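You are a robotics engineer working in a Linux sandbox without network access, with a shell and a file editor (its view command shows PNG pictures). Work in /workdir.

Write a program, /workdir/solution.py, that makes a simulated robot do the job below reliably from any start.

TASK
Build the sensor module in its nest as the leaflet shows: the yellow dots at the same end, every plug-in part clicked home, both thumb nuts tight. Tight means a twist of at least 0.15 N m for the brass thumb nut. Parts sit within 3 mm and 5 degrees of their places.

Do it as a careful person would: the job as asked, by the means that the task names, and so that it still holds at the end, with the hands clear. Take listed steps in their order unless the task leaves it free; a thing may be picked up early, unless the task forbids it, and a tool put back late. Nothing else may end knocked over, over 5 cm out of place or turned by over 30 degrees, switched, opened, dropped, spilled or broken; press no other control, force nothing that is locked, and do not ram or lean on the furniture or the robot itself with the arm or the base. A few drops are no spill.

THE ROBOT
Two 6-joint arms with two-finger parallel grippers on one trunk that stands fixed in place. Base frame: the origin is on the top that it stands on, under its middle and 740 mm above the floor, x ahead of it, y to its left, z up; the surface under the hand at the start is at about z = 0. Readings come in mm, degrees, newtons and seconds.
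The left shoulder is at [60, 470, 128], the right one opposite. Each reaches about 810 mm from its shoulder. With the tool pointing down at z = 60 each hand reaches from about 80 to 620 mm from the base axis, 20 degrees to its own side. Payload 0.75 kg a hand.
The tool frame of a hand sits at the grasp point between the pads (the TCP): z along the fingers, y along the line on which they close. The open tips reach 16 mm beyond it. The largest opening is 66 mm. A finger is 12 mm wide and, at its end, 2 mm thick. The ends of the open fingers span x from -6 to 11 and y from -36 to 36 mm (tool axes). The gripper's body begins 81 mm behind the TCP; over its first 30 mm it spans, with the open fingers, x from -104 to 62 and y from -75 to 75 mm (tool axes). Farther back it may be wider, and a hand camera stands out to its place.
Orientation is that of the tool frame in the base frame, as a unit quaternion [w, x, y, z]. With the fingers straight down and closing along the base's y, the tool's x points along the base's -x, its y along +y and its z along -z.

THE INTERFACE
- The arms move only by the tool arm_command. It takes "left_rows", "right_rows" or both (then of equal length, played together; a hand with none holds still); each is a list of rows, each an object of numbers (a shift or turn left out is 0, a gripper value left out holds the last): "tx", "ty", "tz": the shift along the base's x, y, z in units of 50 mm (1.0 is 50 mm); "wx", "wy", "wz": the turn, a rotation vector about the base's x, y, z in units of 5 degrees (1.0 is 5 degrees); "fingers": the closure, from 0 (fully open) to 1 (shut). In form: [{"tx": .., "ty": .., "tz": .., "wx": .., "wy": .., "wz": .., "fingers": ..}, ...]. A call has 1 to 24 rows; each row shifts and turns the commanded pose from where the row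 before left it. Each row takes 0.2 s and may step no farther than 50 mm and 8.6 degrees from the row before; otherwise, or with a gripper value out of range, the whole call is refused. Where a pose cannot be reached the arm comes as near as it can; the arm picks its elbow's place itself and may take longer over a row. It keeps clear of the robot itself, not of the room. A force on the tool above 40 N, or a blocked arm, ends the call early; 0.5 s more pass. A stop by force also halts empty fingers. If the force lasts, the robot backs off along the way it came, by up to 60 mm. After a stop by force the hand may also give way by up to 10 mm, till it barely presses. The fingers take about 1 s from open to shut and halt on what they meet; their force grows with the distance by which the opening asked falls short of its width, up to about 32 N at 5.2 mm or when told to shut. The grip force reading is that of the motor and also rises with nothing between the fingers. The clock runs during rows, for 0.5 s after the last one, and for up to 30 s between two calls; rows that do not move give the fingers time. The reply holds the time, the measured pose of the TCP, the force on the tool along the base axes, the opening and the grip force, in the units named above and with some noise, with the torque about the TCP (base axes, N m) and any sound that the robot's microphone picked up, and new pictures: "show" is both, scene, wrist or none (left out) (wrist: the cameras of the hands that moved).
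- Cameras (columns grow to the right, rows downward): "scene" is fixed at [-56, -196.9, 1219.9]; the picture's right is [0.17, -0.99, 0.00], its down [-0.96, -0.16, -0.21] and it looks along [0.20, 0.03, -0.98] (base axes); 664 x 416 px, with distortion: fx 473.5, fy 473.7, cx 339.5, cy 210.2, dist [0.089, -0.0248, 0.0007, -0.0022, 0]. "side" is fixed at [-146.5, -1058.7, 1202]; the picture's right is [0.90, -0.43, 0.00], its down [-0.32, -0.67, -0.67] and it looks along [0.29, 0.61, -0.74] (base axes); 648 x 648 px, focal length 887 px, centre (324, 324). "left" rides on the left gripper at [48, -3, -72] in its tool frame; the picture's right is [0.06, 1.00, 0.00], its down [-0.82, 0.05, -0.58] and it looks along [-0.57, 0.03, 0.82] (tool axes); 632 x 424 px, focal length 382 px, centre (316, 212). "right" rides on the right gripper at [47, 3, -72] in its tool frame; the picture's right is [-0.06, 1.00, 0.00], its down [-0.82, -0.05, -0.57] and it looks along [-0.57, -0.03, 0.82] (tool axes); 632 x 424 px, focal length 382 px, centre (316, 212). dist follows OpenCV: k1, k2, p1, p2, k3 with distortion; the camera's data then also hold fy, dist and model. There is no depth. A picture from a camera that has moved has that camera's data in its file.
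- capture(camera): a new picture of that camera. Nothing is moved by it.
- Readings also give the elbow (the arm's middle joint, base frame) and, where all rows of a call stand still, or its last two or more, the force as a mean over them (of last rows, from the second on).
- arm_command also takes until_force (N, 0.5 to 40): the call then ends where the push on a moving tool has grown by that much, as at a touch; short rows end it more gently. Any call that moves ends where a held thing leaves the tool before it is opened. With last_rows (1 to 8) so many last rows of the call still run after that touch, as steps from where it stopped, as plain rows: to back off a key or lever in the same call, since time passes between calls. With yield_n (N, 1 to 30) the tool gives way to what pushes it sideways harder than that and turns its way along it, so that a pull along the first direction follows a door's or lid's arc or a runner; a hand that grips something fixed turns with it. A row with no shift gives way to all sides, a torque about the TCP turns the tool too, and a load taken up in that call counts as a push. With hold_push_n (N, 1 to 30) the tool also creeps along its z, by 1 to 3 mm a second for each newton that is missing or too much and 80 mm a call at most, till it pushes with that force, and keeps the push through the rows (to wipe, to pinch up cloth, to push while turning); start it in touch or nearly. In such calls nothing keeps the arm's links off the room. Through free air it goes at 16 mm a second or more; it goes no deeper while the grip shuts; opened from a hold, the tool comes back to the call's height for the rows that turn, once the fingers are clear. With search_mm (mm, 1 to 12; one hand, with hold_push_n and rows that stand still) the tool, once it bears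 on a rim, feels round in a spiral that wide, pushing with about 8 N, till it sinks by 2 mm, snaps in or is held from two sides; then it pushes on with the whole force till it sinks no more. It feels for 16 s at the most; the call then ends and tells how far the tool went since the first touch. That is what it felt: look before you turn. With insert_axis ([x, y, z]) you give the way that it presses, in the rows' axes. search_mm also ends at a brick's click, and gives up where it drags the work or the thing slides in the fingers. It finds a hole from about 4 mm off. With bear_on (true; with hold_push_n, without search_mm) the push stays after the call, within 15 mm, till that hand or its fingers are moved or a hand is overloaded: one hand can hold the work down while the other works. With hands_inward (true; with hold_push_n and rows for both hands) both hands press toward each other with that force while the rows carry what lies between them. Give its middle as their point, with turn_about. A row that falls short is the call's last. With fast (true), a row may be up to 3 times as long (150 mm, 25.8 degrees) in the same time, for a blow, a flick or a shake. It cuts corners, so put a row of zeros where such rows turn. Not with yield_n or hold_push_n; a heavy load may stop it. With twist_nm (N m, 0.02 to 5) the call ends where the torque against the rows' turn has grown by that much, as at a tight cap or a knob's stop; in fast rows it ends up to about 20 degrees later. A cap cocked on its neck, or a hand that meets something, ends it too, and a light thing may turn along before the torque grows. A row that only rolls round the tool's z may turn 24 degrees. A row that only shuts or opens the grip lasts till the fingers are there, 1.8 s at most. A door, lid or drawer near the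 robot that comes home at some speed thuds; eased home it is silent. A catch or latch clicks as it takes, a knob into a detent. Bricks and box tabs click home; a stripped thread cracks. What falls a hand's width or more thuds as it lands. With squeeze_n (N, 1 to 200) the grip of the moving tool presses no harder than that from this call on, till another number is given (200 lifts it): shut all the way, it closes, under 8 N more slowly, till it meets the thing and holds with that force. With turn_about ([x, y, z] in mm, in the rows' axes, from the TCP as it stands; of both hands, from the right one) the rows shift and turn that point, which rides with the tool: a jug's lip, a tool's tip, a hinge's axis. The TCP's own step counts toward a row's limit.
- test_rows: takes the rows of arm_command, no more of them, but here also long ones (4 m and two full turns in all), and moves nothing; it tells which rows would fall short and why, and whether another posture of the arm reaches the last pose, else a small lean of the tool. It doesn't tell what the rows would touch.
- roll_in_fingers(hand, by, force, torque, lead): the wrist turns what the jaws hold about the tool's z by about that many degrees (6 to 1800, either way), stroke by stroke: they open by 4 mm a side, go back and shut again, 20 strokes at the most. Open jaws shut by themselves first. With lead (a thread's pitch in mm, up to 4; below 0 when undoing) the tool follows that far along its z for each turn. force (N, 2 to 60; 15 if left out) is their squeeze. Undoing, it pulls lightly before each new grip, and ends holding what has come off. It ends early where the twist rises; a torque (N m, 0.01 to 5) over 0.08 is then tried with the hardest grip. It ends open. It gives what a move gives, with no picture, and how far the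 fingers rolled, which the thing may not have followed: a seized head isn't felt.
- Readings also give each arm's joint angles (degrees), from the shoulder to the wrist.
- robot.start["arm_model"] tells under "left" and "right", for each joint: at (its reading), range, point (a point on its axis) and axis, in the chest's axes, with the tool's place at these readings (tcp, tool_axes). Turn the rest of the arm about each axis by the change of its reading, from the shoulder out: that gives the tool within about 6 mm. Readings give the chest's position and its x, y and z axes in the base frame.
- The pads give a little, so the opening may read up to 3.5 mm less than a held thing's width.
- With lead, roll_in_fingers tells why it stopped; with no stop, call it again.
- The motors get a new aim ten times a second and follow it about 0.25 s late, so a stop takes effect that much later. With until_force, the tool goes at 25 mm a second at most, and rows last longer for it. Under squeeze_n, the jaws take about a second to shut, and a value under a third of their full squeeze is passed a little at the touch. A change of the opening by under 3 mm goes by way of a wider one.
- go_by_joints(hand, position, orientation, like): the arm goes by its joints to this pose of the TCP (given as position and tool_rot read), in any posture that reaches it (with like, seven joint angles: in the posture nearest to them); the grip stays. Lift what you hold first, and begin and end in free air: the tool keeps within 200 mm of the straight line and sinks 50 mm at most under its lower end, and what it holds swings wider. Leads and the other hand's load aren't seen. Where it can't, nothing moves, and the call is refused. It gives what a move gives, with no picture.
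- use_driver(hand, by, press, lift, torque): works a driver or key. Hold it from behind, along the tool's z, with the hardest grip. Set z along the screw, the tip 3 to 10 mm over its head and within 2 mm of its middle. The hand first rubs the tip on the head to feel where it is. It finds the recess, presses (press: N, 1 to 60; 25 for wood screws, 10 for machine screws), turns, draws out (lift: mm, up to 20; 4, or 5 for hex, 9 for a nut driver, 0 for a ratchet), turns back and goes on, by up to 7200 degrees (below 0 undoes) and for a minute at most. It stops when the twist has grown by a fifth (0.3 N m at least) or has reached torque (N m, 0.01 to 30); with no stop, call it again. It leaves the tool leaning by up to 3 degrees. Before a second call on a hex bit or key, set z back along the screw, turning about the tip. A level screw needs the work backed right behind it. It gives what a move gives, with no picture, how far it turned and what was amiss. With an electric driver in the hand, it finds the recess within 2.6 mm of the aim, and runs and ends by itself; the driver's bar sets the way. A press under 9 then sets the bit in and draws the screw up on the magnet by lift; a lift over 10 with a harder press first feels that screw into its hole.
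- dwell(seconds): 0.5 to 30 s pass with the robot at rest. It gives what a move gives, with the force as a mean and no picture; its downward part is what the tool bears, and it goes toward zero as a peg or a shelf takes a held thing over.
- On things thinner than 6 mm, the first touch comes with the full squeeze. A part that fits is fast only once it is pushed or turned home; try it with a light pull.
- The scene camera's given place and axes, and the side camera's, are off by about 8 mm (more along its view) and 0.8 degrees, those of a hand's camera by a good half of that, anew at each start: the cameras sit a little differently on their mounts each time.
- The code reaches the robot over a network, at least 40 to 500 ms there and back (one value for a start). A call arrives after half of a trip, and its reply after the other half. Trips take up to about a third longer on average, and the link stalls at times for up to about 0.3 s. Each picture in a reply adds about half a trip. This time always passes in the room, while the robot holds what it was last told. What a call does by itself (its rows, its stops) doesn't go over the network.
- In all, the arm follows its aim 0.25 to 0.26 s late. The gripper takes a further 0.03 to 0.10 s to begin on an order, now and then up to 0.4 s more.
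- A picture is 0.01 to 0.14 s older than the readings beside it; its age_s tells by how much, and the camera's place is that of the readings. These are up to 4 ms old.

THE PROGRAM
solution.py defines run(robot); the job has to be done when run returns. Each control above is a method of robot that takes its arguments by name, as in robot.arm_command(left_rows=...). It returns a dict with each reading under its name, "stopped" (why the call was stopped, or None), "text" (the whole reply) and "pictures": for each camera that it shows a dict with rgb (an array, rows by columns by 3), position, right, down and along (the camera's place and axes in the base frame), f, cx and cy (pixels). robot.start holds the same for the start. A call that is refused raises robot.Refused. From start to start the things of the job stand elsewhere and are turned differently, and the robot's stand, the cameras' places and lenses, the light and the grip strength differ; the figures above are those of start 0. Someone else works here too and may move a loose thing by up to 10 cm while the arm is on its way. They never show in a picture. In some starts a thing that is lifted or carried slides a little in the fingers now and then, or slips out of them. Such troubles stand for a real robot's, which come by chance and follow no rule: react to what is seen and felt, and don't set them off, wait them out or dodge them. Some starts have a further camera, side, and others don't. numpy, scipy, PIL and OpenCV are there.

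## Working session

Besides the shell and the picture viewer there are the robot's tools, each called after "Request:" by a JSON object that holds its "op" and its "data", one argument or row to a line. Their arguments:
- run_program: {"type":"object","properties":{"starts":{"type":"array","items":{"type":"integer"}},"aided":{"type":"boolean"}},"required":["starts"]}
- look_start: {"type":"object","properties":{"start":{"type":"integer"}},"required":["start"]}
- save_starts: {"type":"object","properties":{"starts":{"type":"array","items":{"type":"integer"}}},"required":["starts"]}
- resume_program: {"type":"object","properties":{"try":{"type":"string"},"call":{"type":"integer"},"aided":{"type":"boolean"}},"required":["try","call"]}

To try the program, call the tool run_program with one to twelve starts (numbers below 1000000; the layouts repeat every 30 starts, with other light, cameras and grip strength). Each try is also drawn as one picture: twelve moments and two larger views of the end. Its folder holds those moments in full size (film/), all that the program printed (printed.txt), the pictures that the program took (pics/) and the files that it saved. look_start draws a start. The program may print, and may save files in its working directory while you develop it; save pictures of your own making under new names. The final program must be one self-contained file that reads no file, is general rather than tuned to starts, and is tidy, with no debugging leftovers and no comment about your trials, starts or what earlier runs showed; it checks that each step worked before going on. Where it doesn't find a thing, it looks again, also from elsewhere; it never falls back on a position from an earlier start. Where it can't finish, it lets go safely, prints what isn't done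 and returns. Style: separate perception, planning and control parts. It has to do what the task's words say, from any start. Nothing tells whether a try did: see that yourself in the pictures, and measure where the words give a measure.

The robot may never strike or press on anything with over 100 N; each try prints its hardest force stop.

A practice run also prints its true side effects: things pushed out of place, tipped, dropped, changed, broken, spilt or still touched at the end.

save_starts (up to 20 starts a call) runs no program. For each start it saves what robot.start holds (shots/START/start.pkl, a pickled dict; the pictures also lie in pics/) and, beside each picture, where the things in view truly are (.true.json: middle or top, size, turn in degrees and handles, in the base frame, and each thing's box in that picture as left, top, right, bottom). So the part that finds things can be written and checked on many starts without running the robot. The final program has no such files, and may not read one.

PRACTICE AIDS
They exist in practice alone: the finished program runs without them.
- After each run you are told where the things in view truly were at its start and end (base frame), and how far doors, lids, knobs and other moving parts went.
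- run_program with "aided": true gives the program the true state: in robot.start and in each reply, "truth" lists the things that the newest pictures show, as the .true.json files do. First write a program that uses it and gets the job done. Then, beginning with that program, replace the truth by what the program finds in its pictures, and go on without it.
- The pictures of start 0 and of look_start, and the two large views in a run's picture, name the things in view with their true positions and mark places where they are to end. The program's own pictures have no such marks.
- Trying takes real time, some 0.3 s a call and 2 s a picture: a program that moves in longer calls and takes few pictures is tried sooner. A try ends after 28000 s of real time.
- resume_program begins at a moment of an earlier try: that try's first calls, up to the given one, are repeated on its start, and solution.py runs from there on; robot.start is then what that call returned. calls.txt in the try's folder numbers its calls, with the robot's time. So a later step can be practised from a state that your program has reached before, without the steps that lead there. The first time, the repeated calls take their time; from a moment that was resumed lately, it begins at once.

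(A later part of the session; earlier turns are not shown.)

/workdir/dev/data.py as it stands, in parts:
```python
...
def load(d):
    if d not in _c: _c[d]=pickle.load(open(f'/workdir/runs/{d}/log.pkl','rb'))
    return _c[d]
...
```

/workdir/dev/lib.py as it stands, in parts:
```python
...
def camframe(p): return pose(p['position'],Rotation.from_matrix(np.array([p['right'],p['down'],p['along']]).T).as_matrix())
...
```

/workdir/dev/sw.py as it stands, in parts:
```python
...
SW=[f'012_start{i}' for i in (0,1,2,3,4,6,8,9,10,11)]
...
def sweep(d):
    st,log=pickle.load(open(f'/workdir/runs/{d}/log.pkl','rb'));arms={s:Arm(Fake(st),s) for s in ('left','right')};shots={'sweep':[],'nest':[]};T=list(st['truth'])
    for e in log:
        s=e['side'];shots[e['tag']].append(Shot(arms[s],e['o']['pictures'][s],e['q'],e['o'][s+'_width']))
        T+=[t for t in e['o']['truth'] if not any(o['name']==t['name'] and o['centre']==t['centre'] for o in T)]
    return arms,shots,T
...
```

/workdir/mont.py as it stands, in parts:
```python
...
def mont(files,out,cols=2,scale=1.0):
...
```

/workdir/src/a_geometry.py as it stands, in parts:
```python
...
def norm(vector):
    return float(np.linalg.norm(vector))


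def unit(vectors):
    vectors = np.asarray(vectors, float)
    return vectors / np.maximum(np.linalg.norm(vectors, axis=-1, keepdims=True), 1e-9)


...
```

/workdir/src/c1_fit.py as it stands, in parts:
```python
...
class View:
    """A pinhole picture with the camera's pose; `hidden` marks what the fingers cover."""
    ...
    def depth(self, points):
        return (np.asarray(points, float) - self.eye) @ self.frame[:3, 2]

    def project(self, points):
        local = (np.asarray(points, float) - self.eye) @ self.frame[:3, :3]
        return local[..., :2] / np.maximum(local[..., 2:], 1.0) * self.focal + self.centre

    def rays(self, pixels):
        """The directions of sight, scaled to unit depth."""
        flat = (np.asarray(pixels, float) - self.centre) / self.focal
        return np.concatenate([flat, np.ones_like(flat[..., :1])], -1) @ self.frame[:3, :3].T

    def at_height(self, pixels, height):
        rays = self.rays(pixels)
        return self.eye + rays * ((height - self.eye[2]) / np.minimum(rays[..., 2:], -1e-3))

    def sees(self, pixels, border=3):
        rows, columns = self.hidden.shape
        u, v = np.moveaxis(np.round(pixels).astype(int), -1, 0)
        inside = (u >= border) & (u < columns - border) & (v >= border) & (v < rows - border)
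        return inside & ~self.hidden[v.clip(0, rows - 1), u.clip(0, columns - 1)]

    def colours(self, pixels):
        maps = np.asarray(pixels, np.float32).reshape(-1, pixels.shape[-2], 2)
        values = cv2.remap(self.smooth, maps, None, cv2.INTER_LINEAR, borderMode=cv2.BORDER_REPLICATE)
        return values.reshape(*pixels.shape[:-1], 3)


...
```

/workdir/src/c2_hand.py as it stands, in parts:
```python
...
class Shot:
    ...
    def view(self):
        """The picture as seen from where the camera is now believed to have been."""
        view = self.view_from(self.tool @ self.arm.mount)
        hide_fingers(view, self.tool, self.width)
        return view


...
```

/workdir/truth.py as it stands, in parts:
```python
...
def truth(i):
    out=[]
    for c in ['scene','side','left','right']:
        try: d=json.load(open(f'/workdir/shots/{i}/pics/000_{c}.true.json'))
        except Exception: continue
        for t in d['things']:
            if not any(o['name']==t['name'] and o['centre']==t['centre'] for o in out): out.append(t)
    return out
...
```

```bash
cd /workdir && cat dev/lib.py dev/sw.py dev/t16.py dev/exp_sweep.py truth.py mont.py; ls runs; ls shots/0 shots/0/pics; python3 -c "
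import json;print(json.dumps(json.load(open('shots/0/pics/000_scene.true.json')))[:3000])"
```

```text
import sys,glob,pickle,time
sys.path.insert(0,'/workdir');sys.path.insert(0,'/workdir/dev')
for _f in sorted(glob.glob('/workdir/src/*.py')): exec(compile(open(_f).read(),_f,'exec'))
from data import *
from mont import mont
np.set_printoptions(suppress=True,linewidth=200,precision=2)
def qR(q): return Rotation.from_quat(np.roll(q,-1)).as_matrix()
def camframe(p): return pose(p['position'],Rotation.from_matrix(np.array([p['right'],p['down'],p['along']]).T).as_matrix())
def toolpose(o,side): return pose(o[side+'_position'],qR(o[side+'_tool_rot']))
def draw(view,lines,scale=2,crop=None,flip=True):
    im=cv2.resize(np.ascontiguousarray(view.rgb[...,::-1]),None,fx=scale,fy=scale,interpolation=cv2.INTER_CUBIC)
    for k,px in enumerate(lines):
        for u,v in (px+.5)*scale-.5: cv2.circle(im,(int(round(u*4)),int(round(v*4))),4,[(255,0,255),(0,255,255),(0,0,255)][k%3],-1,cv2.LINE_AA,2)
    if crop:
        c=np.concatenate(lines).mean(0)*scale if len(crop)==2 else np.array(crop[2:])*scale
        x=int(np.clip(c[0]-crop[0]/2,0,im.shape[1]-crop[0]));y=int(np.clip(c[1]-crop[1]/2,0,im.shape[0]-crop[1]));im=im[y:y+crop[1],x:x+crop[0]]
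    return np.ascontiguousarray(im[::-1,::-1]) if flip else im
from lib import *
SW=[f'012_start{i}' for i in (0,1,2,3,4,6,8,9,10,11)]
class Fake:
    def __init__(s,st): s.start=st
def sweep(d):
    st,log=pickle.load(open(f'/workdir/runs/{d}/log.pkl','rb'));arms={s:Arm(Fake(st),s) for s in ('left','right')};shots={'sweep':[],'nest':[]};T=list(st['truth'])
    for e in log:
        s=e['side'];shots[e['tag']].append(Shot(arms[s],e['o']['pictures'][s],e['q'],e['o'][s+'_width']))
        T+=[t for t in e['o']['truth'] if not any(o['name']==t['name'] and o['centre']==t['centre'] for o in T)]
    return arms,shots,T
KIND={'circuit board':'board','clear cover':'cover','spacer':'spacer','terminal plug':'plug','blade fuse':'fuse','relay':'relay','brass thumb nut':'nut','red sensor card':'red card','blue sensor card':'blue card','yellow sensor card':'yellow card'}
from sw import *
res={}
for d in SW:
    t=time.time();arms,shots,T=sweep(d)
    for a in arms.values(): calibrate_camera(a,[s for s in shots['sweep'] if s.arm is a])
    t1=time.time();views=[s.view() for s in shots['sweep']];fit,v=find_large('nest',views);t2=time.time()
    C=Calibration(list(arms.values()));C.add(shots['sweep'][views.index(v)],fit);C.solve();sup=[]
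    for s in shots['nest']:
        f=locate(s.view(),SHAPES['nest'],C.nest,reach=90);sup.append(f.support)
        if f.support>.45: C.add(s,f);C.solve()
    print(d,arms['left'].gain,'nest',round(fit.support,2),np.array(sup),C.nest[:2,3],round(heading(C.nest[:3,0]),1),'rms',np.sqrt(np.mean(C.misses(np.r_[arms['left'].offsets,arms['right'].offsets,C.nest[:2,3],heading(C.nest[:3,0])])**2)).round(2),np.round([t1-t,t2-t1,time.time()-t2],1))
    res[d]=({k:(a.gain,a.mount,a.offsets) for k,a in arms.items()},C.nest)
pickle.dump(res,open('sw.pkl','wb'))
import pickle
def polar(arm,radius,bearing,height,pitch,spin=0):
    s=np.sign(arm.kinematics.shoulder[1]);R=tool_down(s*bearing+spin,pitch)
    eye=arm.kinematics.shoulder*[1,1,0]+turn(Z*s*bearing)[:,0]*radius+Z*height
    return pose(eye-R@arm.mount[:3,3],R)
def lookat(arm,target,dist,yaw,pitch,roll=0):
    R=tool_down(yaw,pitch,roll);a=unit(arm.mount[:3,2]+np.array([.1,0,.07]))
    return pose(np.array(target)-R@(arm.mount[:3,3]+a*dist),R)
def run(robot):
    arms=[Arm(robot,s) for s in('left','right')];log=[]
    red=[t for t in robot.start['truth'] if t['name']=='red sensor card']
    for A in arms:
        A.anchor();A.travel([A.solve(polar(A,210,25,380,-10))])
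    for A in arms:
        s=np.sign(A.kinematics.shoulder[1])
        for b in (45,15,-15,-40,-65,-90):
            A.travel([A.solve(polar(A,185,b,390,-14))],look=True,rest=1);log.append(dict(side=A.side,tag='sweep',o=A.reply,q=A.reading,qc=A.command))
        if red:
            nest=np.array(red[0]['centre'])*[1,1,0]+[20,-250,10]
            for d,spin,lean,side in ((300,0,-20,0),(220,-90,0,0),(220,90,0,25),(250,0,25,-15)):
                t=nest+[0,s*60,0];h=heading(t-A.kinematics.shoulder);q=None
                for more in range(0,50,5):
                    R=tool_down(h,lean+more,s*side)@turn(Z*spin);a=unit(A.mount[:3,2]+np.array([.1,0,.07]))
                    T=pose(t-R@(A.mount[:3,3]+a*d),R);q=A.kinematics.solve(T)
                    if q is not None: break
                if q is None or T[2,3]<90: print('noik',A.side,d,spin,T[2,3]);continue
                A.travel([q],look=True,rest=1);log.append(dict(side=A.side,tag='nest',o=A.reply,q=A.reading,qc=A.command))
        A.travel([A.solve(polar(A,220,-50,380,-10)),A.solve(polar(A,210,25,380,-10))])
    pickle.dump((robot.start,log),open('log.pkl','wb'))
import json,glob
def truth(i):
    out=[]
    for c in ['scene','side','left','right']:
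        try: d=json.load(open(f'/workdir/shots/{i}/pics/000_{c}.true.json'))
        except Exception: continue
        for t in d['things']:
            if not any(o['name']==t['name'] and o['centre']==t['centre'] for o in out): out.append(t)
    return out
if __name__=='__main__':
    for i in range(30):
        T=truth(i)
        print('start',i,len(T))
        s=''
        for t in sorted(T,key=lambda t:t['name']):
            c=t['centre']
            s+=f" {t['name'].split()[0][:4]}{t['name'].split()[-1][:3]}({c[0]:.0f},{c[1]:.0f},{c[2]:.0f} y{t['yaw']:.0f} t{t['tilt']})"
        print(s)
import sys,cv2,numpy as np,os
def mont(files,out,cols=2,scale=1.0):
    ims=[cv2.imread(f) if isinstance(f,str) else f for f in files]
    ims=[cv2.resize(i,None,fx=scale,fy=scale,interpolation=cv2.INTER_AREA if scale<1 else cv2.INTER_CUBIC) for i in ims]
    H=max(i.shape[0] for i in ims);W=max(i.shape[1] for i in ims)
    rows=(len(ims)+cols-1)//cols
    c=np.zeros((H*rows,W*cols,3),np.uint8)
    for j,im in enumerate(ims):
        y,x=(j//cols)*H,(j%cols)*W
        c[y:y+im.shape[0],x:x+im.shape[1]]=im
        if isinstance(files[j],str): cv2.putText(c,os.path.basename(files[j])[:-4],(x+4,y+14),0,0.45,(0,255,255),1)
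    cv2.imwrite(out,c)
if __name__=='__main__':
    mont(sys.argv[4:],sys.argv[1],int(sys.argv[2]),float(sys.argv[3]))
003_start5
004_start5
005_start5
006_start5
007_start36
007_start5
007_start68
008_start5
009_start25
009_start7
010_start12
010_start25
010_start7
011_start7
012_start0
012_start1
012_start10
012_start11
012_start2
012_start3
012_start4
012_start6
012_start8
012_start9
shots/0:
pics
start.pkl

shots/0/pics:
000_left.json
000_left.png
000_left.true.json
000_right.json
000_right.png
000_right.true.json
000_scene.json
000_scene.png
000_scene.true.json
000_side.json
000_side.png
000_side.true.json
{"time_s": 0.0, "things": [{"name": "circuit board", "centre": [89.0, -280.0, 5.0], "size": [180.0, 46.0, 9.0], "yaw": -172.0, "tilt": 0, "foot_top_z": [0.0, 9.0], "box": [373, 221, 392, 293]}, {"name": "clear cover", "centre": [415.0, -524.0, 28.0], "size": [296.0, 58.0, 55.0], "yaw": -89.0, "tilt": 0, "foot_top_z": [0.0, 55.0], "box": [435, 129, 549, 168]}, {"name": "spacer", "centre": [430.0, 93.0, 7.0], "size": [12.0, 11.0, 14.0], "yaw": 147.0, "tilt": 0, "foot_top_z": [0.0, 14.0], "box": [262, 106, 268, 113]}, {"name": "spacer", "centre": [168.0, 64.0, 7.0], "size": [12.0, 11.0, 14.0], "yaw": -165.0, "tilt": 0, "foot_top_z": [0.0, 14.0], "box": [254, 202, 259, 208]}, {"name": "spacer", "centre": [284.0, 397.0, 7.0], "size": [12.0, 11.0, 14.0], "yaw": 35.0, "tilt": 0, "foot_top_z": [0.0, 14.0], "box": [137, 139, 143, 144]}, {"name": "spacer", "centre": [475.0, 244.0, 7.0], "size": [12.0, 11.0, 14.0], "yaw": -13.0, "tilt": 0, "foot_top_z": [0.0, 14.0], "box": [211, 81, 216, 88]}, {"name": "terminal plug", "centre": [244.0, 280.0, 15.0], "size": [13.0, 28.0, 23.0], "yaw": 59.0, "tilt": 90, "foot_top_z": [8.0, 21.0], "box": [173, 156, 184, 169]}, {"name": "blade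 fuse", "centre": [381.0, -90.0, 5.0], "size": [9.0, 26.0, 25.0], "yaw": 113.0, "tilt": 90, "foot_top_z": [0.0, 9.0], "box": [323, 132, 334, 144]}, {"name": "blade fuse", "centre": [146.0, -94.0, 5.0], "size": [9.0, 26.0, 25.0], "yaw": 145.0, "tilt": 90, "foot_top_z": [0.0, 9.0], "box": [308, 217, 320, 229]}, {"name": "relay", "centre": [164.0, -147.0, 16.0], "size": [14.0, 28.0, 31.0], "yaw": -65.0, "tilt": 0, "foot_top_z": [0.0, 31.0], "box": [332, 212, 339, 225]}, {"name": "red sensor card", "centre": [237.0, 159.0, 25.0], "size": [7.0, 28.0, 31.0], "yaw": -92.0, "tilt": 0, "foot_top_z": [9.0, 40.0], "box": [220, 164, 227, 178]}, {"name": "blue sensor card", "centre": [301.0, 308.0, 25.0], "size": [7.0, 28.0, 31.0], "yaw": -92.0, "tilt": 0, "foot_top_z": [9.0, 40.0], "box": [168, 132, 176, 145]}, {"name": "yellow sensor card", "centre": [239.0, 259.0, 25.0], "size": [7.0, 28.0, 31.0], "yaw": -92.0, "tilt": 0, "foot_top_z": [9.0, 40.0], "box": [182, 157, 189, 171]}, {"name": "terminal plug", "centre": [62.0, 175.0, 12.0], "size": [13.0, 28.0, 23.0], "yaw": -12.0, "tilt": 0, "foot_top_z": [0.0, 23.0], "box": [197, 233, 211, 242]}, {"name": "brass thumb nut", "centre": [387.0, 301.0, 16.0], "size": [24.0, 24.0, 16.0], "yaw": 164.0, "tilt": 0, "foot_top_z": [8.0, 24.0], "box": [179, 105, 189, 115]}, {"name": "brass thumb nut", "centre": [352.0, 180.0, 16.0], "size": [24.0, 24.0, 16.0], "yaw": -28.0, "tilt": 0, "foot_top_z": [8.0, 24.0], "box": [222, 125, 232, 135]}]}
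```

View /workdir/start0/pics/000_scene.png

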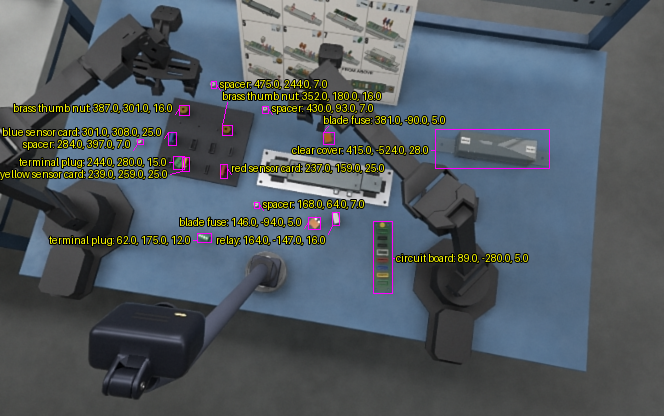

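View /workdir/start0/pics/000_side.png

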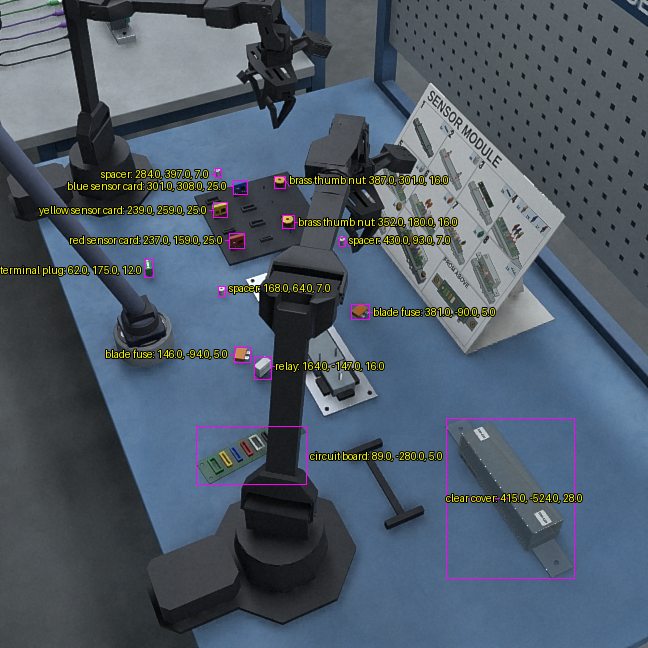

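```bash
cd /workdir && python3 - <<'E'
from truth import *
import numpy as np,pickle
for i in range(30):
    T=truth(i);st=pickle.load(open(f'shots/{i}/start.pkl','rb'))
    sh=np.array(st['arm_model']['left']['point'][1])+st['chest position']
    s=f"{i} sh{sh[0]:.0f},{sh[1]:.0f}"
    for t in sorted(T,key=lambda t:t['name']):
        c=t['centre'];n=t['name']
        if 'card' in n and 'red' not in n: continue
        k={'circuit board':'B','clear cover':'C','spacer':'s','terminal plug':'P','blade fuse':'f','relay':'R','brass thumb nut':'n','red sensor card':'rc'}[n]
        z=t['foot_top_z']
        s+=f" {k}({c[0]:.0f},{c[1]:.0f}"+(f" t{t['tilt']}" if t['tilt'] not in (0,) and not(k=='f' and t['tilt']==90) else '')+(f" z{z[0]:.0f}-{z[1]:.0f}" if z[0]>0 and k!='rc' or (k in 'PR' and t['tilt']) else '')+")"
    print(s)
E
```

```text
0 sh60,470 f(381,-90) f(146,-94) n(387,301 z8-24) n(352,180 z8-24) B(89,-280) C(415,-524) rc(237,159) R(164,-147) s(430,93) s(168,64) s(284,397) s(475,244) P(244,280 t90 z8-21) P(62,175)
1 sh60,470 f(222,344) f(359,14) n(462,82) n(368,-69) B(22,-265) C(330,-477) rc(190,105) R(335,277 z8-39) s(533,148) s(368,-157) s(72,197) s(302,-200) P(332,172 z8-31) P(346,138 z8-31)
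2 sh60,470 f(331,408) f(365,-1) n(482,275) n(394,234 z8-24) B(47,-293) C(374,-397) rc(240,155) R(181,383) s(71,68) s(239,208 t1 z9-23) s(231,113 t90) s(166,231) P(367,289 z8-31) P(355,224 z8-31)
3 sh60,470 f(210,186 z8-17) f(373,-72) n(486,298) n(362,91) B(8,-250) C(340,-293) rc(169,224) R(197,282 t4 z8-40) s(313,140) s(371,453) s(418,104) s(307,-38) P(301,304 z8-31) P(284,150 t90 z0-13)
4 sh60,470 f(355,390 z8-17) f(394,132) n(409,363 z8-24) n(331,326 z8-24) B(44,-223 t2) C(473,-395) rc(240,255) R(515,471) s(334,-41) s(292,520) s(182,-21) s(110,50) P(131,330) P(161,237)
5 sh60,470 f(210,486) f(469,52) n(477,342) n(575,223) B(100,-292 t6) C(480,-366) rc(240,255) R(310,471 t90 z0-14) s(432,390 t90) s(80,226) s(384,-65) s(253,492) P(382,470 t90 z0-13) P(300,305 z9-32)
6 sh60,470 f(470,209) f(384,-15) n(353,439 z8-24) n(387,317 z8-24) B(104,-301) C(411,-203) rc(240,255) R(193,506) s(409,191) s(373,76) s(458,74) s(418,56) P(93,338) P(91,251)
7 sh60,470 f(405,242) f(390,42) n(396,475 z8-24) n(440,420 t90) B(107,-205) C(348,-303) rc(240,355) R(150,202) s(158,641) s(95,346) s(231,583) s(294,564) P(366,439 z8-31) P(165,278)
8 sh60,470 f(509,359) f(377,101) n(270,501) n(472,255) B(62,-316) C(359,-305) rc(240,255) R(564,229) s(264,438 z8-22) s(16,267) s(120,88) s(351,161) P(229,322 t2 z8-32) P(326,291 z8-31)
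9 sh60,470 f(524,368) f(139,125) n(502,313) n(415,156) B(108,-274) C(380,-162) rc(236,258) R(396,420 z8-39) s(248,477) s(440,287) s(439,-28) s(369,76) P(292,360 z9-32) P(409,196)
10 sh60,470 f(484,357) f(369,-179) n(524,216) n(438,63) B(72,-217) C(399,-423) rc(240,155) R(98,22) s(440,113) s(174,-39) s(447,-22) s(351,85) P(320,240 t9 z7-32) P(383,180 z8-31)
11 sh60,470 f(92,75) f(92,211) n(446,358) n(421,206) B(194,-275) C(379,-332) rc(190,205) R(410,132) s(418,314) s(343,283 z8-22) s(3,262) s(365,7) P(284,305 z8-31) P(220,142 t90 z0-13)
12 sh60,470 f(93,170) f(308,322 t99 z8-21) n(409,342 z8-24) n(372,298 z8-24) B(79,-285) C(378,-404) rc(240,255) R(389,174) s(489,319) s(263,221 z8-22) s(348,414 z8-22) s(404,489) P(300,355 z9-32) P(151,350)
13 sh60,470 f(549,480) f(384,114) n(440,586) n(535,420) B(95,-150) C(465,-288) rc(235,346) R(371,396 z8-39) s(347,602) s(577,403) s(374,195) s(178,551) P(261,597) P(363,440 t3 z8-32)
14 sh60,470 f(351,282) f(382,516 z8-17) n(590,442) n(439,361 t90) B(138,-229 t19) C(451,-228) rc(240,355) R(343,576 t90 z0-14) s(513,581) s(112,303) s(409,405 z8-22) s(452,424) P(394,439 z8-31) P(294,386 z8-31)
15 sh60,470 f(396,216 z8-17) f(419,285 z8-17) n(421,323 z8-24) n(361,72) B(207,-520 t6 z3-31) C(458,-472) rc(260,164) R(382,137 z8-39) s(183,250) s(105,-25) s(153,183) s(83,310) P(349,239 t90 z8-21) P(311,104)
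16 sh60,470 f(359,354 t94) f(104,62) n(505,271) n(422,243) B(67,-265 t18) C(449,-338) rc(180,258) R(364,49) s(106,149) s(514,318) s(178,152) s(395,157) P(295,401 z8-31) P(311,349 z8-31)
17 sh60,470 f(354,-74) f(179,222 t102) n(463,257) n(353,126 z8-24) B(78,-281 t21) C(390,-314) rc(215,141) R(446,67) s(392,-61) s(367,271 z8-22) s(142,-167) s(223,172 z8-22) P(347,416) P(277,188 z9-32)
18 sh60,470 f(415,143 z8-17) f(108,-27) n(560,206) n(467,183) B(236,-441 t8) C(459,-518) rc(241,145) R(507,312) s(178,219) s(403,294 z8-22) s(427,45) s(413,-104) P(325,229 t2 z8-32) P(377,76 t90 z0-28)
19 sh60,470 f(337,496) f(465,496) n(348,448 t53) n(506,302) B(195,-278 z5-14) C(424,-334) rc(240,255) R(226,477) s(395,101) s(183,83) s(391,150) s(89,291) P(300,355 z9-32) P(324,265 z8-31)
20 sh60,470 f(269,331 z8-17) f(144,367) n(496,184) n(324,63) B(320,-208 t3) C(431,-488) rc(116,160) R(343,109) s(137,128 z8-22) s(64,90) s(385,-11) s(338,12) P(221,295 z8-31) P(221,173 z8-31)
21 sh60,470 f(322,451 t101) f(517,308) n(403,415 z8-24) n(388,238 z8-24) B(173,-326 t2) C(400,-236) rc(240,255) R(343,298 z8-39) s(103,316) s(350,488) s(103,39) s(274,240 z8-22) P(190,351) P(190,219)
22 sh60,470 f(382,100) f(101,318) n(333,215 z8-24) n(489,156) B(303,-369 t19) C(386,-552) rc(215,193) R(501,222) s(262,127) s(52,216) s(287,173 z8-22) s(365,361 z8-22) P(257,269 z8-31) P(319,123 t90 z0-28)
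23 sh60,470 f(360,136) f(392,412 z8-17) n(265,489) n(572,334) B(141,-271) C(497,-274) rc(240,255) R(124,229) s(51,150) s(161,350) s(400,-24) s(376,28) P(314,471 t90 z0-28) P(291,285 t2 z8-32)
24 sh60,470 f(493,208) f(357,-137) n(280,275 z8-24) n(318,-1) B(96,-189) C(447,-504) rc(186,141) R(396,209 t90 z0-14) s(188,113 z8-22) s(149,61) s(400,-97) s(74,-41) P(178,207 z8-31) P(236,201 z9-32)
25 sh60,470 f(135,65) f(399,-124) n(513,208) n(456,162) B(148,-274) C(502,-398) rc(248,250) R(314,485 t90 z0-28) s(480,446) s(358,-28) s(411,417 z8-22) s(283,375 z8-22) P(339,347 t90 z8-21) P(257,191 t90 z0-13)
26 sh60,470 f(46,98) f(550,268) n(563,389) n(477,305) B(110,-247) C(515,-345) rc(240,255) R(423,64) s(92,318) s(274,502) s(486,470) s(414,316 z8-22) P(321,332 z8-31) P(372,189 t90 z0-13)
27 sh60,470 f(102,14) f(407,63) n(419,372 z8-24) n(452,222 z8-24) B(109,-228) C(392,-195) rc(285,224) R(154,346) s(134,269) s(226,290) s(346,11) s(182,-42) P(372,407 z8-31) P(345,274 z9-32)
28 sh60,470 f(139,176) f(361,-135) n(409,239 z8-24) n(396,185 z8-24) B(279,-353 t34) C(451,-507) rc(240,155) R(440,6) s(410,74) s(409,280 z8-22) s(178,2) s(432,-73) P(244,381) P(82,129)
29 sh60,470 f(367,397) f(176,-53) n(373,286 z8-24) n(387,240 z8-24) B(400,-239) C(456,-502) rc(240,155) R(154,235) s(383,33) s(358,-18) s(552,228) s(284,363) P(321,272 t3 z8-32) P(55,71)
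```

```bash
cd /workdir/dev
cat >> sw.py <<'E'
def calibrated(d):
    arms,shots,T=sweep(d);c,nest=pickle.load(open('/workdir/dev/sw.pkl','rb'))[d]
    for k,a in arms.items(): a.gain,a.mount,a.offsets=c[k]
    return arms,shots,T,nest
def ortho(views,h=0,cell=2.,lo=(-150,-750),hi=(750,800)):
    xs,ys=np.arange(hi[0],lo[0],-cell),np.arange(hi[1],lo[1],-cell);P=np.stack([*np.meshgrid(xs,ys,indexing='ij'),np.full((len(xs),len(ys)),h)],-1)
    im=np.zeros(P.shape,np.float32);best=np.zeros(P.shape[:2])
    for v in views:
        px=v.project(P);w=v.sees(px)*(v.depth(P)>20)*-unit(P-v.eye)[...,2];m=w>best;im[m]=v.colours(px)[m];best[m]=w[m]
    return im.clip(0,255).astype(np.uint8)[...,::-1].copy()
E
python3 - <<'E'
from sw import *
ims=[]
for d in (SW[0],SW[4]):
    arms,shots,T,nest=calibrated(d)
    ims.append(ortho([s.view() for s in shots['sweep']],cell=1.6))
mont(ims,'/tmp/a.png',1)
E
```

```text
(no output)
```

View /tmp/a.png

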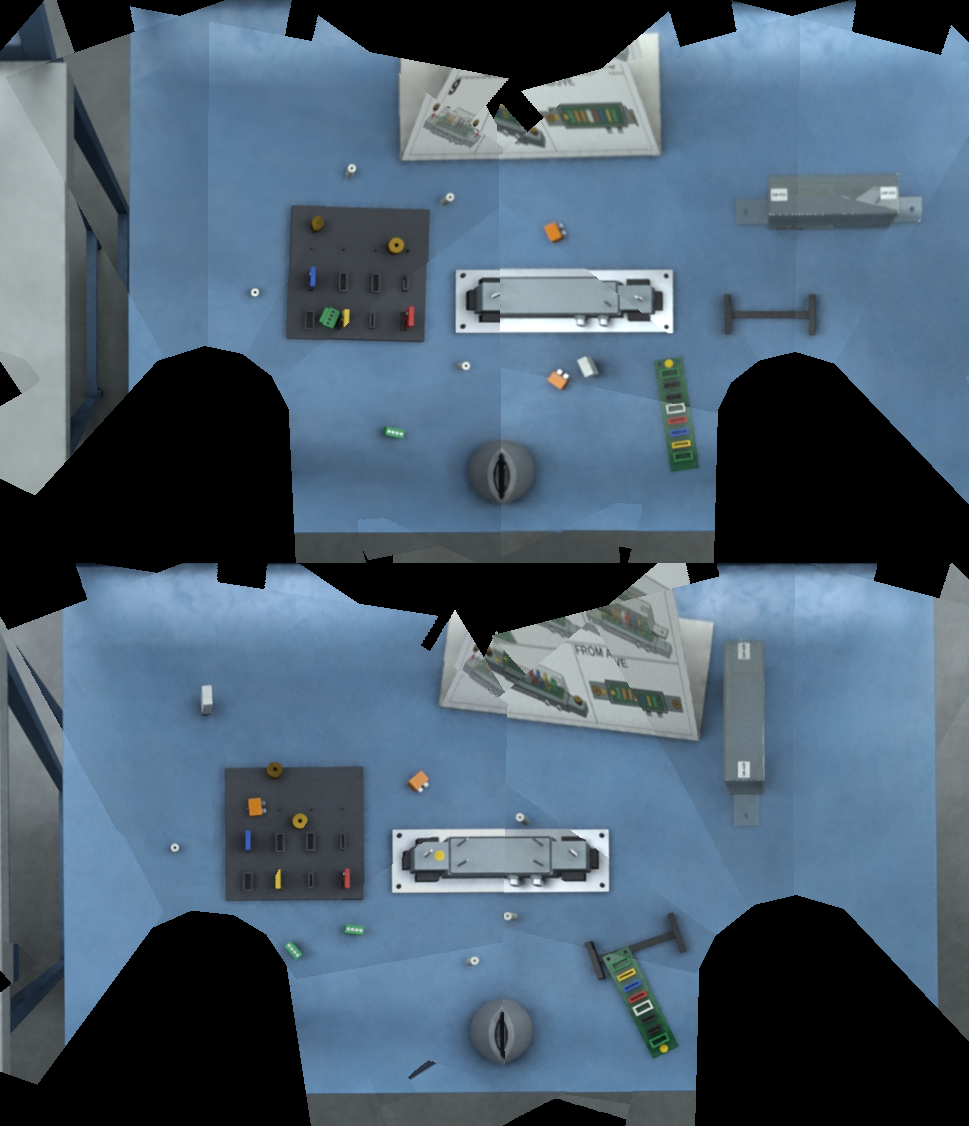

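```bash
cd /workdir/dev && python3 - <<'E'
from sw import *
st=pickle.load(open('../shots/0/start.pkl','rb'));p=st['pictures']['side'];v=View(p['rgb'],camframe(p),p['f'],(p['cx'],p['cy']))
for n,px in dict(footR=(468,351),backR=(553,316)).items(): print(n,v.at_height(px,0))
f=v.at_height((468,351),0);b=v.at_height((553,316),0);d=unit(b-f);nrm=np.cross(Z,d)
r=v.rays((566,213));top=v.eye+r*((f-v.eye)@nrm)/(r@nrm);print('top',top,(top-f)@d,norm(b-f),norm(top-f))
print('base',[v.at_height(px,0).round() for px in [(355,557),(333,604),(276,622),(238,603),(343,520),(189,632),(148,583),(240,608)]])
im=cv2.resize(p['rgb'][380:648,120:420,::-1],None,fx=3,fy=3,interpolation=cv2.INTER_CUBIC);im=(255*(im/255)**.6).astype(np.uint8)
p=st['pictures']['scene'];im2=cv2.resize(p['rgb'][150:416,230:530,::-1],None,fx=3,fy=3,interpolation=cv2.INTER_CUBIC);im2=(255*(im2/255)**.6).astype(np.uint8)
mont([im,im2],'/tmp/a.png',2,.8)
print({k:v for k,v in p.items() if k!='rgb'})
E
```

```text
footR [ 524.39 -244.05    0.  ]
backR [ 710.52 -238.66    0.  ]
top [ 674.35 -239.71  262.57] 150.02131910963618 186.2084662491565 302.40812049291804
base [array([ 163., -515.,    0.]), array([ 102., -566.,    0.]), array([  18., -556.,    0.]), array([ -19., -507.,    0.]), array([ 174., -452.,    0.]), array([ -97., -517.,    0.]), array([-126., -423.,    0.]), array([ -19., -515.,    0.])]
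{'position': array([ -56. , -196.9, 1219.9]), 'right': array([ 0.17, -0.99,  0.  ]), 'down': array([-0.96, -0.16, -0.21]), 'along': array([ 0.2 ,  0.03, -0.98]), 'f': 473.5, 'cx': 339.5, 'cy': 210.2, 'fy': 473.7, 'dist': array([ 0.09, -0.02,  0.  , -0.  ,  0.  ]), 'model': 'radial', 'age_s': 0.1}
```

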